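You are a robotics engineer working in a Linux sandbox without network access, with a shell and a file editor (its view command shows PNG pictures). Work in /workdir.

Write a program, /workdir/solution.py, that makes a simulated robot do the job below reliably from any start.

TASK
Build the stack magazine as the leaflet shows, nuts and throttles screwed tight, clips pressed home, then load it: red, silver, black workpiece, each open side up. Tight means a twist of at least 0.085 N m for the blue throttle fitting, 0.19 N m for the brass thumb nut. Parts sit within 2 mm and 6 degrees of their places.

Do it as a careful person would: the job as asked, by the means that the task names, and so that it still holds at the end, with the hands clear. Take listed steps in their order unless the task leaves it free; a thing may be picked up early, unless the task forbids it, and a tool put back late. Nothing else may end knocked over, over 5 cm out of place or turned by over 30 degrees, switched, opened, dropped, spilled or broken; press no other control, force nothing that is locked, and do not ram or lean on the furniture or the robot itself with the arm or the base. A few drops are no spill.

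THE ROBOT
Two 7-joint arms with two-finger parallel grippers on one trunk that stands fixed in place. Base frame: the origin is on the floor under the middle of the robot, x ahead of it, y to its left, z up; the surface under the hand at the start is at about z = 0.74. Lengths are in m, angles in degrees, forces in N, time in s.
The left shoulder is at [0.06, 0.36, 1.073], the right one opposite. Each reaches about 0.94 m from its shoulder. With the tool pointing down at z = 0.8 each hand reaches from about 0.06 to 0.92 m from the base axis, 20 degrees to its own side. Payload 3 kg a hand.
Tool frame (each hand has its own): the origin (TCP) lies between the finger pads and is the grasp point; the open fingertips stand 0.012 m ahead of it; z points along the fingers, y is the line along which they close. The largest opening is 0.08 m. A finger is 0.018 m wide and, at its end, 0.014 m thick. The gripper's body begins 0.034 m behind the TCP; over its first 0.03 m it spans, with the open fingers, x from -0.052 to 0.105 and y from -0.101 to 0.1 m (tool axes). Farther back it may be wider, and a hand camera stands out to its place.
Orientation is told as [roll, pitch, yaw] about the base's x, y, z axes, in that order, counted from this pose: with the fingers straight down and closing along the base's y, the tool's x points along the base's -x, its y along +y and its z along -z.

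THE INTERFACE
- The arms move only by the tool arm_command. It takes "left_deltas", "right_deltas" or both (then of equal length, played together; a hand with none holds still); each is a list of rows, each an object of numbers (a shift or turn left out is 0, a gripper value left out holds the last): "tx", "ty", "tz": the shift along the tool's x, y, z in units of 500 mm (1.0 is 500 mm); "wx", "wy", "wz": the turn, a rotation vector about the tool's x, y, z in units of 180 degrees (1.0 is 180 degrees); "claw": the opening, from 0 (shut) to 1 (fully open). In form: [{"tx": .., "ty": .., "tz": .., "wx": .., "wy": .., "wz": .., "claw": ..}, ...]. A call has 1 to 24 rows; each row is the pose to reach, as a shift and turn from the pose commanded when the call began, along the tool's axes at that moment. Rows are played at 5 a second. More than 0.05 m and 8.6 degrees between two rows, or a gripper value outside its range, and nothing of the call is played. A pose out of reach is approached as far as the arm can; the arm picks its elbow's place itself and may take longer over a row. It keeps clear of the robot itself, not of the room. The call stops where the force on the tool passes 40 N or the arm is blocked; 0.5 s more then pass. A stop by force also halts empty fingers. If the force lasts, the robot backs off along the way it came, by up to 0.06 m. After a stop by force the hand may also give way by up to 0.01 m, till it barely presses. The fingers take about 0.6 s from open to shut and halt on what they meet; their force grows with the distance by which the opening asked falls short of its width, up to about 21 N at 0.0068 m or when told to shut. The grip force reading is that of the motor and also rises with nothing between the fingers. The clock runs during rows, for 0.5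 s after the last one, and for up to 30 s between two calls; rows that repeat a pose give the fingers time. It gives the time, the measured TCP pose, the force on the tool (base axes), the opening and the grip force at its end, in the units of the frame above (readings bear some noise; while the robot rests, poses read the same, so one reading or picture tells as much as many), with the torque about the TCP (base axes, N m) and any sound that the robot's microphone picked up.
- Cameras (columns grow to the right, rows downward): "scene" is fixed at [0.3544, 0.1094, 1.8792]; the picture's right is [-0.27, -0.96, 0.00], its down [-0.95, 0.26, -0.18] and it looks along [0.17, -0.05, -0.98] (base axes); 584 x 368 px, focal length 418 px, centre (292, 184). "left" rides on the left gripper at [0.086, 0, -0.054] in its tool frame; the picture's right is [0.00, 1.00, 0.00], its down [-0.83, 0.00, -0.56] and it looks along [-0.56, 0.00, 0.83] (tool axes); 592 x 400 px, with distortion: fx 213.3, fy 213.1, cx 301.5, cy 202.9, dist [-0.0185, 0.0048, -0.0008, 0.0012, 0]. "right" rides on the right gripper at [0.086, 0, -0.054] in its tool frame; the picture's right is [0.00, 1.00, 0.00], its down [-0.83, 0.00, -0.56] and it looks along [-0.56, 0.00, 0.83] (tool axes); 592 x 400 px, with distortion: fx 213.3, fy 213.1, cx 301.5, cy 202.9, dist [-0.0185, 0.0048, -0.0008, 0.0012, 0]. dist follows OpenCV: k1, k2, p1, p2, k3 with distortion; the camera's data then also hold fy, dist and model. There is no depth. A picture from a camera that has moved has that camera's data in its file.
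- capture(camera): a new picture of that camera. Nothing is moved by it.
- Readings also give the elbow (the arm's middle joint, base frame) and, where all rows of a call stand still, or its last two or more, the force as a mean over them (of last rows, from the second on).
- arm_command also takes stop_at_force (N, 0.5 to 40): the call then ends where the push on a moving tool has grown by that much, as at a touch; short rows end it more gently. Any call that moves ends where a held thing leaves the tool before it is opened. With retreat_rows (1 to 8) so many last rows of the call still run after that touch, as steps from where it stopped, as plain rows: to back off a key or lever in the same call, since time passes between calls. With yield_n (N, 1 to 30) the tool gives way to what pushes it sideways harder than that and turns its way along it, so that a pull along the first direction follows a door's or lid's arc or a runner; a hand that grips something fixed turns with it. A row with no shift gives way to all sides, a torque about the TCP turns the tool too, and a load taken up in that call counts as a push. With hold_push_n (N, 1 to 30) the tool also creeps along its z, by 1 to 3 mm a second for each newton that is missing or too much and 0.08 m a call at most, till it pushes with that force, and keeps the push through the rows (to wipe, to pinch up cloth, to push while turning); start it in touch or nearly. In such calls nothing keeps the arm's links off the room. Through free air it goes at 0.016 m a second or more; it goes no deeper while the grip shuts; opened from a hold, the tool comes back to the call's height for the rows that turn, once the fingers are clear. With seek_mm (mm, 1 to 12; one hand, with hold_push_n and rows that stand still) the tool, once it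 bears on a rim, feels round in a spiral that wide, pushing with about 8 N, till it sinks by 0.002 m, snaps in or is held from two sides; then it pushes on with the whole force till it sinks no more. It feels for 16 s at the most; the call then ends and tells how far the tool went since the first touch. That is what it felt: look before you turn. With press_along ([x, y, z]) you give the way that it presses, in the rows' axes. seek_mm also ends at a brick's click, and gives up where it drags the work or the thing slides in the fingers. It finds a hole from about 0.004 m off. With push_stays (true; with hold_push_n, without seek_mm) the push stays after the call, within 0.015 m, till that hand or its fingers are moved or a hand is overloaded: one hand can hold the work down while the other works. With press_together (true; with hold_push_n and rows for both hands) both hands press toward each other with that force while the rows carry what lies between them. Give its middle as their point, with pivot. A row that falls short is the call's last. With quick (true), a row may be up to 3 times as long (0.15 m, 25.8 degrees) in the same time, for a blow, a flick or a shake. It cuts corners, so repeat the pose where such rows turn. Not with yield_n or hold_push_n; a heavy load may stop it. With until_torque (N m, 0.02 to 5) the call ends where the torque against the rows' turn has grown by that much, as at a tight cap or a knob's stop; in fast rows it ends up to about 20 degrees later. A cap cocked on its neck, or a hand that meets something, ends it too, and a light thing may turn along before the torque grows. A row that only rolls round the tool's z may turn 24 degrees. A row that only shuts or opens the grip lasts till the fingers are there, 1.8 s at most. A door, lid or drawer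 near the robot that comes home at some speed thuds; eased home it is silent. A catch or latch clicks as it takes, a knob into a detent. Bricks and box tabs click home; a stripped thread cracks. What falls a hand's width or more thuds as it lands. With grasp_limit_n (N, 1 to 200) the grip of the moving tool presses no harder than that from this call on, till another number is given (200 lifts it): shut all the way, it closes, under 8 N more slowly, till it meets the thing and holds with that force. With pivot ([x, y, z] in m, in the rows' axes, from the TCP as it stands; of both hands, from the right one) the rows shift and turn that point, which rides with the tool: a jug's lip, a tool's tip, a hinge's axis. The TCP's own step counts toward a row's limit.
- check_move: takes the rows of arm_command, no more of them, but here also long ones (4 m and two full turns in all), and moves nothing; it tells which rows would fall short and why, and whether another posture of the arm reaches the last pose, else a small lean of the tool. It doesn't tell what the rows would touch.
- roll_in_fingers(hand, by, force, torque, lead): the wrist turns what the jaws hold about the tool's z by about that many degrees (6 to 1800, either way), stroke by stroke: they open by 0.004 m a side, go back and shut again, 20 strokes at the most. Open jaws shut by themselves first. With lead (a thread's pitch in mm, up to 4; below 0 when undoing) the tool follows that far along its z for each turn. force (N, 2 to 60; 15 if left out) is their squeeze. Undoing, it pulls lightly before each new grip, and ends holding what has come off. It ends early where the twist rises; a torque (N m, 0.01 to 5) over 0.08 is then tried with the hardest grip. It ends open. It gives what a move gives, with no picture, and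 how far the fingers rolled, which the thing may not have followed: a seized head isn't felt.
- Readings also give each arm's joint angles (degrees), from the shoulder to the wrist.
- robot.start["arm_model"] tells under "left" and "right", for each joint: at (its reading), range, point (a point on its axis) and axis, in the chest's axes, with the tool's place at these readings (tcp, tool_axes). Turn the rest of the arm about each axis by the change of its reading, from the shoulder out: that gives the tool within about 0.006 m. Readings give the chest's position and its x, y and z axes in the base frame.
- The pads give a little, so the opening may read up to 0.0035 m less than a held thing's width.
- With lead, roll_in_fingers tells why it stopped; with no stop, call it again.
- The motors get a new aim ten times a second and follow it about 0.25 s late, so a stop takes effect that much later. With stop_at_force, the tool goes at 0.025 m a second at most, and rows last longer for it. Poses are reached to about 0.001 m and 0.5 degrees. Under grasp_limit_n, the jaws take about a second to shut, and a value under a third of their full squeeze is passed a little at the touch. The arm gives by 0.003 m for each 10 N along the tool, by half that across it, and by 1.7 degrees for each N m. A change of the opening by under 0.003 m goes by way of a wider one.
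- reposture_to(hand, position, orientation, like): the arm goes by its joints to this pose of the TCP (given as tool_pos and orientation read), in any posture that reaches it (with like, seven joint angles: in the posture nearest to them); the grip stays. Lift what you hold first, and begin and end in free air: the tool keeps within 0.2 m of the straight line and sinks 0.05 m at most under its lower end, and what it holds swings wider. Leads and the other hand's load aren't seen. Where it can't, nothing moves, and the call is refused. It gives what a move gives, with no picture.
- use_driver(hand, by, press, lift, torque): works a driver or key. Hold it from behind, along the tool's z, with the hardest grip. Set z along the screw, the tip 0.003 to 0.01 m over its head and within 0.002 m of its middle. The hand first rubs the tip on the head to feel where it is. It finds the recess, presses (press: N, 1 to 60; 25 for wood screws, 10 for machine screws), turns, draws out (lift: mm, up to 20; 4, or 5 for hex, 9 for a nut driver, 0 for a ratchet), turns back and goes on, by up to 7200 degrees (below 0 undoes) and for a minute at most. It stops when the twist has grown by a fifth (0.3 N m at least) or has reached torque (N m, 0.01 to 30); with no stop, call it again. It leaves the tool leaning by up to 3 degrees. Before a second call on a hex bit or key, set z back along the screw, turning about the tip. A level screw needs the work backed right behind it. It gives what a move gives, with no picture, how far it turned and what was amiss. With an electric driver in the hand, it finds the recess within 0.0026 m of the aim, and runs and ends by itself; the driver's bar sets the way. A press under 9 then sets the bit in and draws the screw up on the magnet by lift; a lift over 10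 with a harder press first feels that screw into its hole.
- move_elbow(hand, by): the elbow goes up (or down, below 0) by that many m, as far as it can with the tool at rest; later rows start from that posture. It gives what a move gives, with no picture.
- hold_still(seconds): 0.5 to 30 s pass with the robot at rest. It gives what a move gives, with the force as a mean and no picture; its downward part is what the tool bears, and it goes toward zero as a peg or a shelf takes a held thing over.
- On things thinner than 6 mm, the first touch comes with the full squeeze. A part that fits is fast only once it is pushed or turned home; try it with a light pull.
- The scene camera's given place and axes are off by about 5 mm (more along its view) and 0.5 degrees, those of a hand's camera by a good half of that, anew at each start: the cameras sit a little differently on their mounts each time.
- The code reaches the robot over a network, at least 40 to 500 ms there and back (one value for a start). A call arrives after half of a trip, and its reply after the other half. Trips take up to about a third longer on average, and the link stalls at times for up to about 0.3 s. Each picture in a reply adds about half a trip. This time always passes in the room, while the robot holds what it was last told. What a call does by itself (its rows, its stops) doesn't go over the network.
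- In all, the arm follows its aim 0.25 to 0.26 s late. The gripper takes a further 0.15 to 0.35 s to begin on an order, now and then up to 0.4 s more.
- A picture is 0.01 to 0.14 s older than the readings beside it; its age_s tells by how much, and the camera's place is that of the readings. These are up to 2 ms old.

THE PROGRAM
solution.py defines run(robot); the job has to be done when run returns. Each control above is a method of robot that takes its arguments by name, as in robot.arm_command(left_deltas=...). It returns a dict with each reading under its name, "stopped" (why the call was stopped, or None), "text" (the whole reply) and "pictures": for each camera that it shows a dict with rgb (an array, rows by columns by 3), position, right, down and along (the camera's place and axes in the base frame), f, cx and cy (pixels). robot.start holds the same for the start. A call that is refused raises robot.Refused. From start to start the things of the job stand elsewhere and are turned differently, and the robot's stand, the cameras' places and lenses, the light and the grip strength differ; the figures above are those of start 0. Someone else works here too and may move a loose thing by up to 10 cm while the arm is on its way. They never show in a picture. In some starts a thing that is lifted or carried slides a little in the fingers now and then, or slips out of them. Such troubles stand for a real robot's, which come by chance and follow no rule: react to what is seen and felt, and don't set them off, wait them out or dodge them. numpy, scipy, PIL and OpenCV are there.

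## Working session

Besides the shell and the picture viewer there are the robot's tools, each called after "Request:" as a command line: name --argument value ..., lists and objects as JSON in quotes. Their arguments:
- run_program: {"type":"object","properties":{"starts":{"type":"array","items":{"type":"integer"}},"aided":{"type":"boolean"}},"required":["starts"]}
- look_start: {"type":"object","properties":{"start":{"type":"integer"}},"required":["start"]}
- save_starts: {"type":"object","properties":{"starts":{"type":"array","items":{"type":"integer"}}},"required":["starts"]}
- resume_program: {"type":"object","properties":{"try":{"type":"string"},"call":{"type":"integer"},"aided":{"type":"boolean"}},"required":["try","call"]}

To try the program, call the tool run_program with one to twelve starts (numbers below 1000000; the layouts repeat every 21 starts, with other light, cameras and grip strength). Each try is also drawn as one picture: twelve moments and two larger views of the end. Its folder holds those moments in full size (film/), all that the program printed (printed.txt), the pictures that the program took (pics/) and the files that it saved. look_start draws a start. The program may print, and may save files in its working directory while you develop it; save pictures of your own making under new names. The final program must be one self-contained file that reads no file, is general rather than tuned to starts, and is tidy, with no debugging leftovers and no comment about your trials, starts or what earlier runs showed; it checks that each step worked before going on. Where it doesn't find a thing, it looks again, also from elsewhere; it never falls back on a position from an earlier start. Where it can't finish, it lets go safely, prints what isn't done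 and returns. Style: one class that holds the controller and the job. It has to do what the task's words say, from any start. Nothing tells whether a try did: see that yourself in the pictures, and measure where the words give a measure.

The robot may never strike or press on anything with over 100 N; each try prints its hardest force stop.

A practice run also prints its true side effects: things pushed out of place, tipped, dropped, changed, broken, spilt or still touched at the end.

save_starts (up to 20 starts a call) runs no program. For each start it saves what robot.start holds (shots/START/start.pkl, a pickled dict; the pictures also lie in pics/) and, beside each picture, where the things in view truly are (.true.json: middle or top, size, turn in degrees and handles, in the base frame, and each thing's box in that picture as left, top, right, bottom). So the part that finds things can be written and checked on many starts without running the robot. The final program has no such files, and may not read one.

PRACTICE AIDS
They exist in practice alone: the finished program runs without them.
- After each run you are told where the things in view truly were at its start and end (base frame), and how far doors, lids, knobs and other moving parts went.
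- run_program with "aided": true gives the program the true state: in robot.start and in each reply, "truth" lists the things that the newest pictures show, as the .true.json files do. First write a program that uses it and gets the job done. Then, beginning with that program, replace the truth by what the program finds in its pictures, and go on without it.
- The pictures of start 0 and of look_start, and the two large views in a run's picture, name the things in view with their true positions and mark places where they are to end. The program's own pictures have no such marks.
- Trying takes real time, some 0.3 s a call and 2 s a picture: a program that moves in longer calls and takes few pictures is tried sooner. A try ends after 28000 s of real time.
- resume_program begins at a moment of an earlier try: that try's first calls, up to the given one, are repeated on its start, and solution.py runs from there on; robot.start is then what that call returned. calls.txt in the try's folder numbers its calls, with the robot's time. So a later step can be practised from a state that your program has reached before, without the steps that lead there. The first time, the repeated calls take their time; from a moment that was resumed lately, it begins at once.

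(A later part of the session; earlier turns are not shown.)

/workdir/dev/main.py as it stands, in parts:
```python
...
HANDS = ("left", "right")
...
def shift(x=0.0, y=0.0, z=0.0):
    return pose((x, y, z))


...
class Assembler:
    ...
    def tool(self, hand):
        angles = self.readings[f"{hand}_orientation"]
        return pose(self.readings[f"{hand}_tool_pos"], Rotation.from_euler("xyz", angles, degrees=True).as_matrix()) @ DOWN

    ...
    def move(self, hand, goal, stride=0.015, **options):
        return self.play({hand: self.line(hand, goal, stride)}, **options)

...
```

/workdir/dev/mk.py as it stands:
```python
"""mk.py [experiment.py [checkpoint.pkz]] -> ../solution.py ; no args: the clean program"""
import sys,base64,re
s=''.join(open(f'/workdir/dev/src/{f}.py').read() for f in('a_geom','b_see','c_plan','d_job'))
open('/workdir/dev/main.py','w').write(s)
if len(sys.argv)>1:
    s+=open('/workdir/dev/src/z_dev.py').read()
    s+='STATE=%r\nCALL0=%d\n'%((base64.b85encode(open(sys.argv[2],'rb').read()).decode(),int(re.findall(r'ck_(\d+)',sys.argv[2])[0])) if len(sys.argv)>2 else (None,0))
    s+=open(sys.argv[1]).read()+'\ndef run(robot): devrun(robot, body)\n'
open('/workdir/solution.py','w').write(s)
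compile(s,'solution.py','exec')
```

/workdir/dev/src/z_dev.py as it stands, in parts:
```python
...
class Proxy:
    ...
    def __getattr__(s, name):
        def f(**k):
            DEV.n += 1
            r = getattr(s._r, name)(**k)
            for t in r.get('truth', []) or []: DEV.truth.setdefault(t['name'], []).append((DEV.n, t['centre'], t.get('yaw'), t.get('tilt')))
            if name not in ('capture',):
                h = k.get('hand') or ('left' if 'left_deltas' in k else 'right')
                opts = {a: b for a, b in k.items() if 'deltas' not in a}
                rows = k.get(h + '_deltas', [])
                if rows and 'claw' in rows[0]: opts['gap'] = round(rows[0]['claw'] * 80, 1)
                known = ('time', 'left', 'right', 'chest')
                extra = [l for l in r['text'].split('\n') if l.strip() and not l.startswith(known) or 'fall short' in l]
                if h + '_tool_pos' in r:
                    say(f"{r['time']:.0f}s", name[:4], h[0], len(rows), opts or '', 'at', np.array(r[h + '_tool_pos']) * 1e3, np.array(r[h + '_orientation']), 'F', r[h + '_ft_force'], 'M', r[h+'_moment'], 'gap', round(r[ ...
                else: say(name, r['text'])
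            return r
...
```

View /workdir/runs/008_start1/film.png

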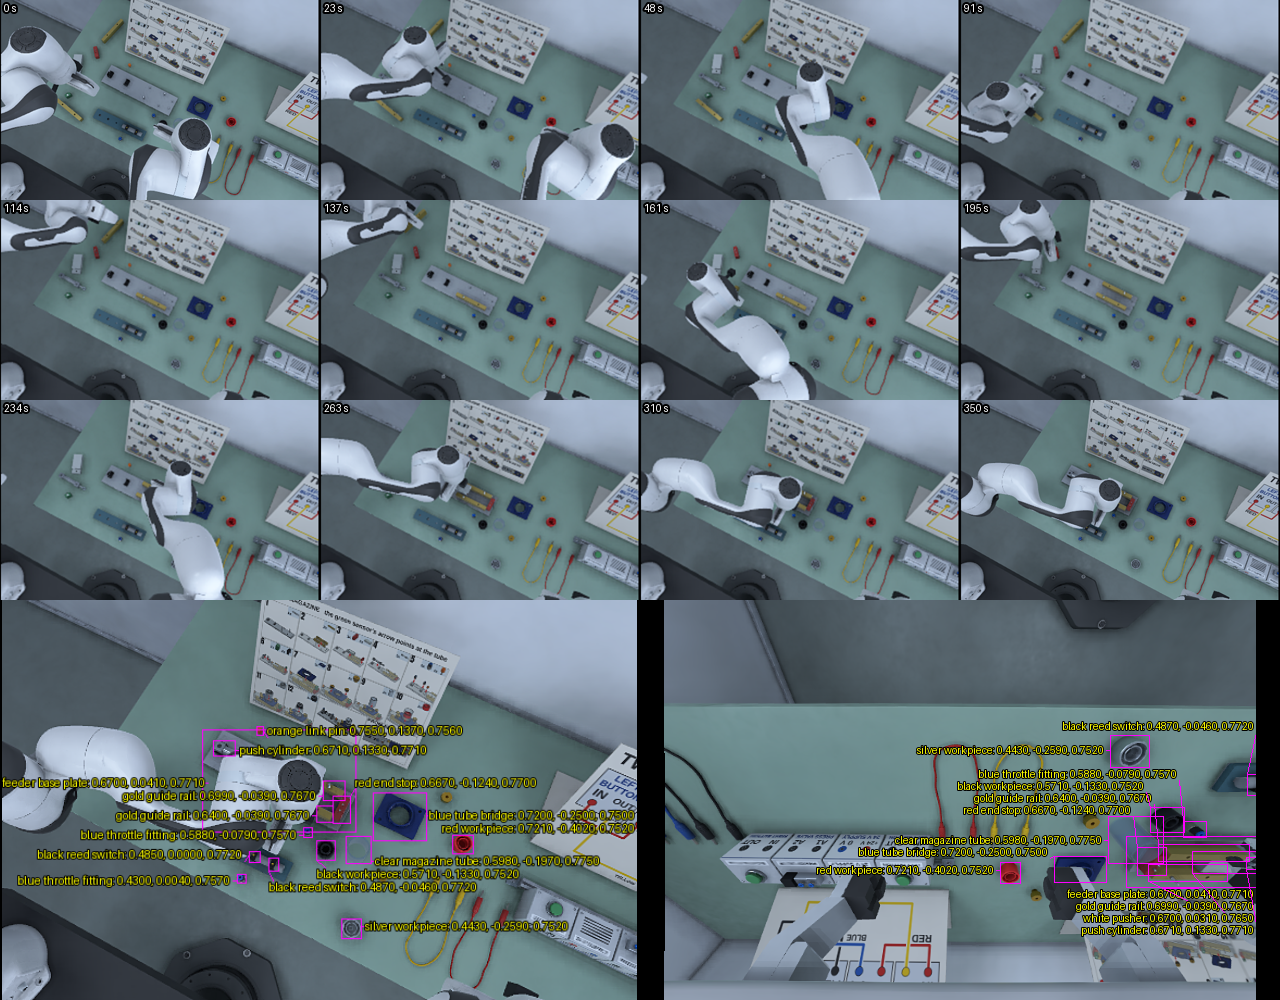

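```bash
cd /workdir/dev && python - <<'EOF'
s=open('src/z_dev.py').read()
s=s.replace("""                known = ('time', 'left', 'right', 'chest')
                extra = [l for l in r['text'].split('\\n') if l.strip() and not l.startswith(known) or 'fall short' in l]""","""                known = ('time', 'chest') + tuple(x + y for x in HANDS for y in ('_', ' joints allow'))
                extra = [l for l in r['text'].split('\\n') if l.strip() and not l.startswith(known)]""")
s=s.replace("r[h + '_finger_force'], *extra)","r[h + '_finger_force'], *extra, '| q', [round(x) for x in r[h + '_joint angles']] if len(rows) > 5 or extra else '')")
open('src/z_dev.py','w').write(s)
EOF
cat > e3.py <<'EOF'
def body(A):
    print(A.robot.start['text'])
    T=A.tool('left'); A.move('left',shift(-0.01,-0.03,0)@T); print(A.readings['text']); print(list(A.readings))
EOF
python mk.py e3.py ../runs/008_start1/ck_154.pkz
```

```text
(no output)
```

Request:
resume_program --try "008_start1" --call 155

```text
start 1: the program ran to its end; ended at 300 s after 1 calls; force stops 0; side effects: none; picture: runs/009_start1/film.png
truly, at the start (base frame, m): feeder base plate middle [0.67, 0.041, 0.771], turned -91.0 degrees; gold guide rail middle [0.883, 0.305, 0.753], turned -11.0 degrees; gold guide rail middle [0.439, 0.279, 0.753], turned -101.0 degrees; white pusher middle [0.649, 0.369, 0.751], turned 24.0 degrees; orange link pin middle [0.755, 0.137, 0.756], turned -103.0 degrees; red end stop middle [0.744, 0.319, 0.756], turned 130.0 degrees; blue tube bridge middle [0.72, -0.25, 0.75], turned -90.0 degrees; clear magazine tube middle [0.598, -0.197, 0.775], turned 1.0 degrees; red workpiece middle [0.721, -0.402, 0.752], turned 114.0 degrees; silver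 workpiece middle [0.443, -0.259, 0.752], turned 83.0 degrees; black workpiece middle [0.571, -0.133, 0.752], turned -178.0 degrees; push cylinder middle [0.561, 0.34, 0.751], turned -93.0 degrees; blue throttle fitting middle [0.588, -0.079, 0.757], turned -112.0 degrees; blue throttle fitting middle [0.43, 0.004, 0.757], turned -101.0 degrees; black reed switch middle [0.485, 0.0, 0.772], turned -88.0 degrees; black reed switch middle [0.487, -0.046, 0.772], turned -88.0 degrees
truly, at the end (base frame, m): feeder base plate middle [0.67, 0.041, 0.771], turned -91.0 degrees; gold guide rail middle [0.699, -0.039, 0.767], turned -91.0 degrees; gold guide rail middle [0.64, -0.039, 0.767], turned -91.0 degrees; white pusher middle [0.67, 0.031, 0.765], turned -91.0 degrees; orange link pin middle [0.755, 0.137, 0.756], turned -103.0 degrees; red end stop middle [0.667, -0.124, 0.77], turned 89.0 degrees; blue tube bridge middle [0.72, -0.25, 0.75], turned -90.0 degrees; clear magazine tube middle [0.598, -0.197, 0.775], turned 1.0 degrees; red workpiece middle [0.721, -0.402, 0.752], turned 114.0 degrees; silver workpiece middle [0.443, -0.259, 0.752], turned 83.0 degrees; black workpiece middle [0.571, -0.133, 0.752], turned -178.0 degrees; push cylinder middle [0.671, 0.133, 0.771], turned -91.0 degrees; blue throttle fitting middle [0.588, -0.079, 0.757], turned -112.0 degrees; blue throttle fitting middle [0.43, 0.004, 0.757], turned -101.0 degrees; black reed switch middle [0.485, 0.0, 0.772], turned -88.0 degrees; black reed switch middle [0.487, -0.046, 0.772], turned -88.0 degrees
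time: 298.9
left_tool_pos: [0.6038, -0.0285, 0.8323]
left_orientation: [0.0, 7.9, -90.2]
left_ft_force: [0.2, 0.6, -1.2]
left_moment: [-0.01, 0.06, -0.01]
left_finger_gap: 0.0799
left_finger_force: 0.0
left_joint angles: [163.7, -93.5, -89.9, 89.2, -95.8, 97.5, -17.5]
left_elbow: [0.3854, 0.3677, 1.0524]
left hand out of reach, approached as far as the arm can: row 6 (row 6: joint 1 at its end (1 is at the shoulder); short by 0.008 m and 0.0 degrees)
right_tool_pos: [0.4202, -0.5006, 1.0017]
right_orientation: [-0.1, 0.4, 0.3]
right_ft_force: [0.3, 0.4, -0.3]
right_moment: [0.03, 0.0, -0.02]
right_finger_gap: 0.08
right_finger_force: 0.0
right_joint angles: [-28.4, -22.8, 7.2, 153.2, 3.4, 49.8, -24.2]
right_elbow: [0.0234, -0.3283, 1.3969]
left joints allow a turn about the tool's z of: [190.0, -130.0]
chest position: [0.0001, 0.0001, 1.073]
chest axes: [[1.0, 0.0, 0.0], [0.0, 1.0, 0.0], [0.0, 0.0, 1.0]]
time: 299.7
left_tool_pos: [0.604, -0.0283, 0.8322]
left_orientation: [0.0, 8.0, -90.3]
left_ft_force: [0.5, 0.3, -0.7]
left_moment: [0.01, 0.01, -0.02]
left_finger_gap: 0.0799
left_finger_force: 0.1
left_joint angles: [163.8, -93.5, -90.0, 89.1, -95.9, 97.6, -17.5]
left_elbow: [0.3854, 0.3677, 1.0524]
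left hand out of reach, approached as far as the arm can: row 1 (row 1: joint 1 at its end (1 is at the shoulder); short by 0.011 m and 0.0 degrees)
right_tool_pos: [0.4201, -0.5006, 1.0017]
right_orientation: [-0.1, 0.4, 0.3]
right_ft_force: [0.5, -0.1, 0.0]
right_moment: [0.01, 0.0, 0.01]
right_finger_gap: 0.08
right_finger_force: 0.0
right_joint angles: [-28.4, -22.8, 7.2, 153.2, 3.4, 49.8, -24.2]
right_elbow: [0.0234, -0.3283, 1.3969]
left joints allow a turn about the tool's z of: [190.0, -130.0]
chest position: [0.0001, 0.0001, 1.073]
chest axes: [[1.0, 0.0, 0.0], [0.0, 1.0, 0.0], [0.0, 0.0, 1.0]]
['stopped', 'text', 'time', 'left_tool_pos', 'left_orientation', 'left_ft_force', 'left_moment', 'left_finger_gap', 'left_finger_force', 'left_joint angles', 'left_elbow', 'left hand out of reach, approached as far as the arm can', 'right_tool_pos', 'right_orientation', 'right_ft_force', 'right_moment', 'right_finger_gap', 'right_finger_force', 'right_joint angles', 'right_elbow', "left joints allow a turn about the tool's z of", 'chest position', 'chest axes', 'pictures', 'arm_model']
```

```bash
cd /workdir; ls; ls dev dev/src runs; wc -l dev/src/*.py
```

```text
dev
pics
runs
shots
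solution.py
start0
v
dev:
base0.py
c1.py
c2.py
c3.py
c4.py
c5.py
c6.py
cal1.pkl
cal10.pkl
cal11.pkl
cal12.pkl
cal2.pkl
cal3.pkl
cal4.pkl
cal5.pkl
cal6.pkl
cal7.pkl
cal8.pkl
cal9.pkl
col.pkl
d1.pkl
d2.pkl
d2.py
dims.py
e1.py
e2.py
e3.py
lg.sh
main.py
map1.pkl
map10.pkl
map11.pkl
map12.pkl
map2.pkl
map3.pkl
map4.pkl
map5.pkl
map6.pkl
map7.pkl
map8.pkl
map9.pkl
mk.py
mont.py
o1
o2
src
tk.py
truth.pkl
vis0.py

dev/src:
a_geom.py
b_see.py
c_plan.py
d_job.py
z_dev.py

runs:
002_start0
003_start0
004_start0
005_start0
006_start1
006_start10
006_start11
006_start12
006_start2
006_start3
006_start4
006_start5
006_start6
006_start7
006_start8
006_start9
007_start1
007_start10
008_start1
009_start1
  233 dev/src/a_geom.py
  232 dev/src/b_see.py
  236 dev/src/c_plan.py
  303 dev/src/d_job.py
   57 dev/src/z_dev.py
 1061 total
```

```bash
cd /workdir; cat dev/src/a_geom.py
```

```text
"""Builds the stack magazine of the leaflet and loads it, guided by the two hand cameras and by touch."""
from itertools import product
from types import SimpleNamespace as Record

import cv2
import numpy as np
from numpy.linalg import inv, norm
from scipy.spatial.transform import Rotation

MM = 1e-3
AXES = np.eye(3)
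UP = AXES[2]
HANDS = ("left", "right")
TABLE = 0.74
DOWN = np.diag([-1.0, 1.0, -1.0, 1.0])


# ---------------------------------------------------------------- poses (4 x 4, in m and degrees)

def pose(point=(0, 0, 0), rotation=AXES):
    result = np.eye(4)
    result[:3, :3], result[:3, 3] = rotation, point
    return result


def shift(x=0.0, y=0.0, z=0.0):
    return pose((x, y, z))


def turn(axis, degrees):
    return pose(rotation=Rotation.from_euler(axis, degrees, degrees=True).as_matrix())


def twist(step):
    return pose(step[:3], Rotation.from_rotvec(step[3:]).as_matrix())


def untwist(frame):
    return np.r_[frame[:3, 3], Rotation.from_matrix(frame[:3, :3]).as_rotvec()]


def apply(frame, points):
    return points @ frame[:3, :3].T + frame[:3, 3]


def heading(frame):
    return np.degrees(np.arctan2(frame[1, 0] - frame[0, 1], frame[0, 0] + frame[1, 1]))


def angle(frame):
    return np.degrees(norm(untwist(frame)[3:]))


def wrap(degrees, period=360):
    return (degrees + period / 2) % period - period / 2


MOUNT = pose((0.086, 0, -0.0537), Rotation.from_matrix([[0, -0.827, -0.562], [1, 0, 0], [0, -0.562, 0.827]]).as_matrix())


# ---------------------------------------------------------------- shapes (given in mm)

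def solid(form, low, high, colour, axis=2, sharp=1.0):
    low, high = np.array(low) * MM, np.array(high) * MM
    return Record(form=form, low=np.minimum(low, high), high=np.maximum(low, high), colour=colour, axis=axis,
                  sharp=sharp)


def box(x0, x1, y0, y1, z0, z1, colour=None, sharp=1.0):
    return solid("box", (x0, y0, z0), (x1, y1, z1), colour, sharp=sharp)


def rod(x, y, radius, z0, z1, colour, sharp=1.0):
    return solid("rod", (x - radius, y - radius, z0), (x + radius, y + radius, z1), colour, sharp=sharp)


def bar(x0, x1, z, radius, colour, sharp=1.0):
    return solid("rod", (x0, -radius, z - radius), (x1, radius, z + radius), colour, 0, sharp)


def ring(x, y, z, radius, colour=None, sharp=1.0):
    """The rim of a hole or of a spot on a level face."""
    return solid("ring", (x - radius, y - radius, z), (x + radius, y + radius, z), colour, sharp=sharp)


def outline(shape, eye, step):
    """Points on the edges that face the eye, with their tangents and their worth for a fit."""
    found = []

    def line(a, b, worth):
        length = norm(b - a)
        count, inset = int(length / step + 1.37), min(0.0012 / length, 0.3)
        along = inset + (np.arange(count) + 0.5) / count * (1 - 2 * inset)
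        found.append((a + along[:, None] * (b - a), np.tile((b - a) / length, (count, 1)), np.full(count, worth)))

    for s in shape:
        middle, half = (s.low + s.high) / 2, (s.high - s.low) / 2
        if s.form == "box":
            for k, a, b in product(range(3), (-1, 1), (-1, 1)):
                i, j = (k + 1) % 3, (k + 2) % 3
                edge = middle + AXES[i] * half * a + AXES[j] * half * b
                sight = (eye - edge) / norm(eye - edge)
                facing = sight[i] * a, sight[j] * b
                if max(facing) > 0.06:
                    line(edge - AXES[k] * half, edge + AXES[k] * half, s.sharp * (0.4 if min(facing) > 0 else 1))
            continue
        k, i, j = s.axis, (s.axis + 1) % 3, (s.axis + 2) % 3
        phase = np.linspace(0, 2 * np.pi, max(int(2 * np.pi * half[i] / step), 12), endpoint=False)
        spokes = np.outer(np.cos(phase), AXES[i]) + np.outer(np.sin(phase), AXES[j])
        for end in (1,) if s.form == "ring" else (-1, 1):
            rim = middle + AXES[k] * half * end + half[i] * spokes
            cap, side = (eye - rim)[:, k] * end > 0, np.sum((eye - rim) * spokes, 1) > 0
            worth = cap if s.form == "ring" else np.where(cap & side, 0.4, cap | side)
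            found.append((rim, np.cross(AXES[k], spokes), worth * s.sharp))
        across = (eye - middle) * (1 - AXES[k])
        if s.form == "rod" and norm(across) > 1.3 * half[i]:
            near, across = half[i] / norm(across), across / norm(across)
            for side in (-1, 1):
                edge = middle + half[i] * (near * across + side * np.sqrt(1 - near ** 2) * np.cross(AXES[k], across))
                line(edge - AXES[k] * half, edge + AXES[k] * half, s.sharp)
    points, tangents, worth = (np.concatenate(column) for column in zip(*found))
    return points[worth > 0], tangents[worth > 0], worth[worth > 0]


def trace(shape, origin, rays):
    """How many lengths of each ray lie before the shape (inf if it misses), and which solid it meets."""
    rays = np.where(np.abs(rays) < 1e-12, 1e-12, rays)
    depth, which = np.full(len(rays), np.inf), np.full(len(rays), -1)
    for index, s in enumerate(shape):
        if s.form == "ring" and not s.colour:
            continue
        skin = np.array([1e-4, 1e-4, -1e-4 if s.form == "ring" else 1e-4])
        a, b = (s.low + skin - origin) / rays, (s.high - skin - origin) / rays
        enter, leave = np.minimum(a, b).max(1), np.maximum(a, b).min(1)
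        if s.form != "box":
            plane = [(s.axis + 1) % 3, (s.axis + 2) % 3]
            offset, slope = (origin - (s.low + s.high) / 2)[..., plane], rays[:, plane]
            radius = (s.high - s.low)[plane[0]] / 2 - 1e-4
            square, mixed = np.sum(slope * slope, 1), np.sum(slope * offset, 1)
            spread = mixed ** 2 - square * (np.sum(offset * offset, -1) - radius ** 2)
            root = np.sqrt(np.maximum(spread, 0))
            enter = np.maximum(enter, (-mixed - root) / square)
            leave = np.where(spread > 0, np.minimum(leave, (-mixed + root) / square), -1)
        hit = (leave > enter) & (leave > 0) & (enter <= depth)
        depth[hit], which[hit] = enter[hit], index
    return depth, which


def hidden(shape, eye, points):
    rays = points - eye
    return trace(shape, eye, rays)[0] < 1 - 0.0006 / norm(rays, axis=1)


def gripper(gap):
    """The fingers at this opening and the body behind them, in the tool frame."""
    shape = [box(-36, 33, -101, 101, -90, -35.5)]
    for side in (-1, 1):
        for inner, outer, half, z0, z1 in ((-2.5, 15.5, 10.5, -12, 13), (2, 22, 11.5, -25, -12), (4, 28, 12.5, -40, -25)):
            shape.append(box(-half, half, side * (gap * 500 + inner), side * (gap * 500 + outer), z0, z1))
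    return shape


def plate_shape():
    shape = [box(-180, 180, -48, 48, 3.5, 13.2, "grey"), box(-168.3, -165.8, -8.7, 8.7, 13.2, 26.5, "black")]
    for u in (-154, -66):
        shape.append(box(u - 8.7, u + 8.7, -11.8, 11.8, 13.2, 20.2, "black"))
        shape += [box(u - 8.7, u + 8.7, side * 11.8, side * 14.7, 13.2, 30, "black") for side in (-1, 1)]
    for side in (-1, 1):
        shape += [rod(80 + side * 38, side * 29.5, 2.7, 13.2, 60.5, "grey", 0.5),
                  rod(80 - side * 38, side * 29.5, 2.7, 13.2, 22, "grey", 0.5),
                  rod(165, side * 18, 2.1, 13.2, 20.7, "grey", 0.5)]
    return shape


SHAPES = {
    "plate": plate_shape(),
    "holder": [box(-190, 60, -24, 24, 0, 13.8, "teal"), bar(-47, 47, 25, 9, "grey")],
    "rail": [box(-74.5, 74.5, -8, 8, 0, 27, "gold"), ring(-38, 0, 27, 3.4), ring(38, 0, 27, 3.4)],
    "stop": [box(-9, 9, -27.8, 27.8, 0, 24, "red"), rod(0, -7, 1.8, 24, 30.5, "grey"), rod(0, 7, 1.8, 24, 30.5, "grey")],
    "pusher": [box(-25.7, 48, -20.5, 20.5, 0, 21.5, "grey"), box(-48, -25.7, -20.5, 20.5, 0, 13.2, "grey"),
               ring(-38, 0, 13.2, 3.4, "black")],
    "cylinder": [box(-55, -33, -11, 11, 0, 22, "grey"), box(33, 55, -11, 11, 0, 22, "grey"), bar(-33, 33, 11, 9, "grey"),
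                 bar(55, 74, 11, 2.8, "grey", 0.5), box(74, 90, -7, 7, 8, 14.4, "grey"), ring(82, 0, 14.4, 3.5),
                 ring(-44, 0, 22, 4.9), ring(44, 0, 22, 4.9)],
    "throttle": [rod(0, 0, 4.5, 0, 6, "grey", 0.5), rod(0, 0, 8, 6, 20, "grey", 0.5), rod(0, 0, 7.5, 20, 32.2, "black"),
                 rod(0, 0, 6.4, 32.2, 35, "blue"), ring(0, 0, 35, 2.2)],
    "pin": [rod(0, 0, 6.8, 17.5, 31, "orange"), rod(0, 0, 2.6, 0, 17.5, "grey", 0.5)],
    "sensor": [box(-7.7, 7.7, -12.6, 12.6, 0, 24.3, "green"), bar(-11, -7.7, 14.5, 6, "black", 0.5),
               *(box(x, x + 2.7, -half, half, 24, 24.5, "grey", 0) for x, half in ((-3.7, 1.5), (-1, 2.8), (1.7, 4.1)))],
    "reed": [box(-5.6, 5.6, -11.6, 11.6, 13.3, 22.4, "black"), box(-5.6, 5.6, 9, 11.9, 0, 13.3, "black", 0.5),
             box(-5.6, 5.6, -11.9, -9, 0, 13.3, "black", 0.5), ring(0, 0, 22.9, 1.9, "brass")],
    "bridge": [box(-51, 51, -39, 39, 0, 7.7, "navy"), rod(0, 0, 29, 7.7, 20, "navy"), ring(0, 0, 20, 25.5, "any"),
               ring(38, 29.5, 7.7, 3.6), ring(-38, -29.5, 7.7, 3.6)],
    "nut": [rod(0, 0, 12.1, 9, 21, "brass"), rod(0, 0, 7.6, 0, 9, "brass"), ring(0, 0, 21, 3.2)],
    "tube": [rod(0, 0, 24.8, 0, 70, "clear"), ring(0, 0, 70, 21.6)],
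    **{f"{name} workpiece": [rod(0, 0, 19.8, 0, 25, colour), ring(0, 0, 25, 16.9)]
       for name, colour in (("red", "red"), ("silver", "grey"), ("black", "black"))},
}


# ---------------------------------------------------------------- pictures

def project(view, points):
    """Pixels of points given in the camera's frame."""
    depth = np.maximum(points[..., 2], 1e-4)
    x, y = np.clip(points[..., 0] / depth, -3, 3), np.clip(points[..., 1] / depth, -3, 3)
    k1, k2, p1, p2, k3 = view.dist
    r2 = x * x + y * y
    gain = 1 + r2 * (k1 + r2 * (k2 + r2 * k3))
    return np.stack([view.fx * (x * gain + 2 * p1 * x * y + p2 * (r2 + 2 * x * x)) + view.cx,
                     view.fy * (y * gain + p1 * (r2 + 2 * y * y) + 2 * p2 * x * y) + view.cy], -1)


def sample(image, pixels, smooth=cv2.INTER_LINEAR):
    pixels = pixels.astype(np.float32)
    return cv2.remap(image, pixels[..., 0], pixels[..., 1], smooth, borderMode=cv2.BORDER_REPLICATE)


def find_edges(view, pixels, normals, reach):
    """The offset along each normal of the best colour edge near it, and that edge's contrast."""
    steps = np.arange(-reach - 1.5, reach + 1.51, 0.5)
    lines = pixels[:, None] + steps[None, :, None] * normals[:, None]
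    along = (normals[:, ::-1] * [1, -1])[:, None]
    profile = sum(sample(view.image, lines + k * along, cv2.INTER_CUBIC) for k in (-1, 0, 1)) / 3
    slope, steps = (profile[:, 3:] - profile[:, :-3]) / 1.5, (steps[4:-1] + steps[1:-4]) / 2
    light = slope.mean(2)
    contrast = np.sqrt(light ** 2 + 3 * ((slope - light[..., None]) ** 2).sum(2))
    contrast /= profile.mean((1, 2))[:, None] + 0.5 * view.level
    before, here, after = contrast[:, :-2], contrast[:, 1:-1], contrast[:, 2:]
    offsets = steps + 0.25 * (before - after) / np.minimum(before - 2 * here + after, -1e-9)
    merit = np.where((here >= before) & (here > after), here * np.exp(-0.5 * (steps / (0.6 * reach)) ** 2), 0)
    best = np.arange(len(merit)), merit.argmax(1)
    return np.where(merit[best] > 0, offsets[best], 0), np.where(merit[best] > 0, here[best], 0)
```

```bash
cd /workdir; cat dev/src/b_see.py
```

```text
# Log ratios red/green and blue/green and log brightness, all against the table: centre and spread.
PALETTE = [
    ("table", (0.0, 0.0, -0.2), (0.03, 0.03, 0.4)), ("grey", (0.12, 0.11, 0.0), (0.04, 0.04, 0.5)),
    ("black", (0.07, 0.15, -1.8), (0.1, 0.1, 0.4)), ("clear", (-0.01, 0.16, -0.15), (0.035, 0.04, 0.2)),
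    ("teal", (-0.18, 0.19, -0.55), (0.05, 0.04, 0.35)), ("gold", (0.25, -0.43, -0.2), (0.07, 0.1, 0.5)),
    ("brass", (0.36, -0.9, -0.4), (0.09, 0.2, 0.6)), ("orange", (0.72, -0.55, -0.3), (0.12, 0.15, 0.5)),
    ("red", (0.9, 0.04, -0.5), (0.2, 0.08, 0.5)), ("red", (1.8, 0.12, -1.0), (0.45, 0.12, 0.7)),
    ("green", (-0.32, -0.17, -0.55), (0.08, 0.06, 0.4)), ("navy", (-0.16, 0.7, -1.1), (0.12, 0.17, 0.45)),
    ("blue", (-0.8, 0.7, -0.55), (0.25, 0.14, 0.4)),
]
COLOURS = list(dict.fromkeys(name for name, _, _ in PALETTE)) + ["any"]
UNSEEN = COLOURS.index("any")


def camera(view):
    return view.tool @ view.mount


def sight_lines(view, pixels):
    """Rays through the pixels, in the camera's frame."""
    lens = np.array([[view.fx, 0, view.cx], [0, view.fy, view.cy], [0, 0, 1]])
    flat = cv2.undistortPoints(pixels.reshape(-1, 1, 2).astype(float), lens, np.array(view.dist, float))[:, 0]
    return np.c_[flat, np.ones(len(flat))]


def grid(xs, ys):
    return np.stack(np.meshgrid(xs, ys), -1)


def at_height(points, height):
    return np.concatenate([points, np.full(points.shape[:-1] + (1,), height)], -1)


def tones(view):
    light = np.log(view.image + 4)
    return np.dstack([light[..., 0] - light[..., 1], light[..., 2] - light[..., 1], light.mean(2)])


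def table_tone(views):
    """How the green table looks to the camera that took these views."""
    spots, seen = at_height(grid(np.arange(0.4, 0.85, 0.006), np.arange(-0.45, 0.35, 0.006)), TABLE), []
    for view in views:
        pixels = project(view, apply(inv(camera(view)), spots))
        seen.append(sample(tones(view), pixels)[np.all((pixels > 0) & (pixels < [590, 260]), -1)])
    seen = np.concatenate(seen)
    greyness = seen[:, 0] + seen[:, 1]
    tone = np.median(seen[greyness < np.median(greyness)], 0)
    for _ in range(3):
        tone = seen[norm(seen[:, :2] - tone[:2], axis=1) < 0.04].mean(0)
    return tone


def label_colours(view, table):
    """Gives the view a picture of indices into COLOURS; the robot's own fingers count as unseen."""
    tone = (tones(view) - table).astype(np.float32)
    coarse = tone[::4, ::4]
    bare = (norm(coarse[..., :2], axis=-1) < 0.05).astype(np.float32)
    light = cv2.GaussianBlur(coarse[..., 2] * bare, (0, 0), 10) / (cv2.GaussianBlur(bare, (0, 0), 10) + 0.003)
    tone[..., 2] -= cv2.resize(light, tone.shape[1::-1])
    misfit = [np.log1p((((tone - np.float32(centre)) / np.float32(spread)) ** 2).sum(2) / 8) * 5.5 + np.log(spread).sum()
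              for _, centre, spread in PALETTE]
    view.labels = np.uint8([COLOURS.index(name) for name, _, _ in PALETTE])[np.argmin(misfit, 0)]
    rows, columns = view.labels.shape
    rays = sight_lines(view, grid(np.arange(1.5, columns, 4), np.arange(1.5, rows, 4))) @ view.mount[:3, :3].T
    own = np.isfinite(trace(gripper(view.gap), view.mount[:3, 3], rays)[0]).reshape(coarse.shape[:2])
    view.labels[cv2.resize(np.uint8(own), (columns, rows), interpolation=cv2.INTER_NEAREST) > 0] = UNSEEN
    view.labels[[0, -1]] = view.labels[:, [0, 1, -1]] = UNSEEN


def labels_at(view, points):
    local = apply(inv(camera(view)), points)
    return np.where(local[..., 2] > 0.02, sample(view.labels, project(view, local), cv2.INTER_NEAREST), UNSEEN)


def colour_map(views, points):
    """For each point the share of the views that show each colour there; near and steep views count most."""
    votes = np.zeros(points.shape[:2] + (len(COLOURS),), np.float32)
    rows, columns = np.indices(points.shape[:2])
    for view in views:
        offset = camera(view)[:3, 3] - points
        votes[rows, columns, labels_at(view, points)] += offset[..., 2] ** 2 / np.sum(offset ** 2, -1) ** 2.5
    votes[..., UNSEEN] = 0.3
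    return votes / votes.sum(2, keepdims=True)


def bounds(shape, frame=np.eye(4)):
    corners = apply(frame, np.array([c for s in shape for c in product(*zip(s.low, s.high))]))
    return corners.min(0), corners.max(0)


def top_view(shape, frame, spots):
    """The colours (-1 beside the shape) and heights that one sees from straight above at these spots."""
    back = inv(frame)
    origins = apply(back, at_height(spots.reshape(-1, 2), 2.0))
    depth, which = trace(shape, origins, np.tile(-back[:3, 2], (len(origins), 1)))
    colours = np.array([COLOURS.index(s.colour or "any") for s in shape] + [-1])
    return colours[which].reshape(spots.shape[:2]), 2.0 - depth.reshape(spots.shape[:2])


def match_shape(shape, rest, views, area, period, count, cell=0.002):
    """The best few places of a shape that stands as in `rest`, as (score, pose), searched over turns and the area."""
    radius = norm(np.abs(bounds(shape, rest)).max(0)[:2])
    ticks = np.arange(-int(radius / cell) - 6, int(radius / cell) + 7) * cell
    colours, heights = top_view(shape, rest, grid(ticks, ticks))
    spots = grid(np.arange(area[0], area[1], cell), np.arange(area[2], area[3], cell))
    shares = colour_map(views, at_height(spots, TABLE + np.median(heights[colours >= 0])))
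    distance = cv2.distanceTransform(np.uint8(colours < 0), cv2.DIST_L2, 3) * cell
    around = (distance > 0.003) & (distance < 0.009)
    present = [c for c in np.unique(colours) if 0 <= c < UNSEEN]
    weights = np.sqrt([np.sum(colours == c) for c in present])
    kernels = {c: w / weights.sum() * ((colours == c) / np.sum(colours == c) - 0.6 * around / around.sum())
               for c, w in zip(present, weights)}
    kernels[COLOURS.index("table")] = 0.25 * (around / around.sum() - (colours >= 0) / np.sum(colours >= 0))
    best, yaws = np.full(spots.shape[:2], -1.0), np.zeros(spots.shape[:2])
    for yaw in np.linspace(0, period, max(1, int(np.radians(period) * radius / 0.008)), endpoint=False):
        spin = cv2.getRotationMatrix2D((len(ticks) // 2,) * 2, -yaw, 1)
        score = sum(cv2.filter2D(shares[..., c], -1, cv2.warpAffine(np.float32(kernel), spin, kernel.shape),
                                 borderType=cv2.BORDER_CONSTANT) for c, kernel in kernels.items())
        yaws[score > best] = yaw
        best = np.maximum(best, score)
    found = []
    for _ in range(count):
        peak = np.unravel_index(best.argmax(), best.shape)
        found.append((best[peak], shift(*spots[peak], TABLE) @ turn("z", yaws[peak]) @ rest))
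        best[top_view(shape, found[-1][1], spots)[0] >= 0] = -1
        best[norm(spots - spots[peak], axis=2) < 0.016] = -1
    return found


# ---------------------------------------------------------------- fitting shapes to pictures

def covered(view, points, others):
    """Which of these points (base frame) the hand or other parts hide in the view."""
    eye = camera(view)[:3, 3]
    result = hidden(gripper(view.gap), view.mount[:3, 3], apply(inv(view.tool), points))
    for other in others:
        back = inv(other.frame)
        result |= hidden(other.shape, apply(back, eye), apply(back, points))
    return result


def edge_errors(view, part, reach, others, pivot):
    """How far the picture's edges lie from the part's, and how that changes as it moves in the pivot's frame."""
    seen = inv(camera(view)) @ part.frame
    eye = inv(seen)[:3, 3]
    if norm(eye) > 0.5:
        return None
    points, tangents, worth = outline(part.shape, eye, max(0.0015, 0.016 * norm(eye)))
    local = apply(seen, points)
    pixels = project(view, local)
    keep = (local[:, 2] > 0.03) & np.all((pixels > 8) & (pixels < np.array(view.image.shape[1::-1]) - 8), 1)
    keep &= ~hidden(part.shape, eye, points) & ~covered(view, apply(part.frame, points), others)
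    if np.sum(keep) < 5:
        return None
    points, tangents, worth, local, pixels = points[keep], tangents[keep], worth[keep], local[keep], pixels[keep]
    normals = (project(view, local + 1e-4 * tangents @ seen[:3, :3].T) - pixels)[:, ::-1] * [1, -1]
    normals /= norm(normals, axis=1)[:, None] + 1e-12
    slope = np.stack([np.sum((project(view, local + 1e-5 * a) - pixels) * normals, 1) / 1e-5 for a in AXES], 1)
    offsets, contrast = find_edges(view, pixels, normals, reach)
    weights = worth * np.minimum(contrast / (0.03 if part.name == "tube" else 0.07), 1) ** 2 / (1 + (offsets / (0.25 * reach)) ** 2)
    own, levers = slope @ (inv(camera(view)) @ pivot)[:3, :3], apply(inv(pivot) @ part.frame, points)
    return Record(offsets=offsets, weights=weights, worth=worth.sum(), by_part=np.c_[own, np.cross(levers, own)],
                  by_mount=-np.c_[slope, np.cross(local, slope)])


def stiffness(slack):
    """The pull back to a first guess that is good to so many mm (x, y, z) and degrees (about x, y, z)."""
    return 2.0 / (np.maximum(slack, 1e-3) * np.repeat([MM, np.radians(1)], 3)) ** 2


def fit(part, views, slack, reaches, others=(), pivot=None):
    """Moves the part's frame onto the edges in the views and returns the share of its outline that was found."""
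    pivot = part.frame if pivot is None else pivot
    guess, prior, change = inv(pivot) @ part.frame, stiffness(slack), np.zeros(6)
    found, wanted = 0.0, 0.0
    for reach in reaches:
        matrix, vector, found, wanted = np.diag(prior), -prior * change, 0.0, 0.0
        for errors in filter(None, (edge_errors(view, part, reach, others, pivot) for view in views)):
            matrix += errors.by_part.T @ (errors.by_part * errors.weights[:, None])
            vector += errors.by_part.T @ (errors.offsets * errors.weights)
            found, wanted = found + errors.weights.sum(), wanted + errors.worth
        change += np.linalg.solve(matrix, vector)
        part.frame = pivot @ twist(change) @ guess
    return found / (wanted + 1)


def calibrate(mounts, parts, views, reaches):
    """Fits both cameras' mounts, together with the places of parts that stand on the table."""
    prior = np.r_[np.tile(stiffness([5, 5, 5, 2, 2, 2]), 2), np.tile(stiffness([5, 5, 0, 0, 0, 8]), len(parts))]
    for reach in reaches:
        matrix, vector = np.diag(prior), np.zeros(len(prior))
        for (index, part), view in product(enumerate(parts), views):
            errors = edge_errors(view, part, reach, (), part.frame)
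            if errors:
                own = np.r_[np.arange(6) + 6 * HANDS.index(view.hand), np.arange(6) + 12 + 6 * index]
                change = np.c_[errors.by_mount, errors.by_part]
                matrix[np.ix_(own, own)] += change.T @ (change * errors.weights[:, None])
                vector[own] += change.T @ (errors.offsets * errors.weights)
        steps = np.linalg.solve(matrix, vector).reshape(-1, 6)
        for hand, step in zip(HANDS, steps):
            mounts[hand][:] = mounts[hand] @ twist(step)
        for part, step in zip(parts, steps[2:]):
            part.frame = part.frame @ twist(step)


def agreement(part, views, others=()):
    """The share of the part that has its own colours in the views (small patches count more), None if out of sight."""
    colours = np.array([COLOURS.index(s.colour or "any") for s in part.shape] + [UNSEEN])
    expected, shown = [], []
    for view in views:
        corners = apply(inv(camera(view)) @ part.frame, np.array(list(product(*zip(*bounds(part.shape))))))
        pixels, size = project(view, corners), np.array(view.labels.shape[::-1])
        low, high = np.clip(pixels.min(0), 0, size - 1).astype(int), np.clip(pixels.max(0), 0, size - 1).astype(int)
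        if corners[:, 2].max() < 0.03 or np.any(high <= low):
            continue
        step = int(np.sqrt(np.prod(high - low) / 4000)) + 1
        pixels = grid(np.arange(low[0], high[0], step), np.arange(low[1], high[1], step)).reshape(-1, 2)
        eye = inv(part.frame) @ camera(view)
        rays = sight_lines(view, pixels) @ eye[:3, :3].T
        depth, which = trace(part.shape, eye[:3, 3], rays)
        labels = view.labels[pixels[:, 1], pixels[:, 0]]
        keep = (colours[which] != UNSEEN) & (labels != UNSEEN)
        keep[keep] = ~covered(view, apply(part.frame, eye[:3, 3] + depth[keep, None] * rays[keep]), others)
        expected += list(colours[which[keep]])
        shown += list(labels[keep])
    if len(expected) < 25:
        return None
    counts = np.bincount(expected)
    weights = 1 / np.sqrt(counts[expected])
    return np.average(np.equal(expected, shown), weights=weights)
```

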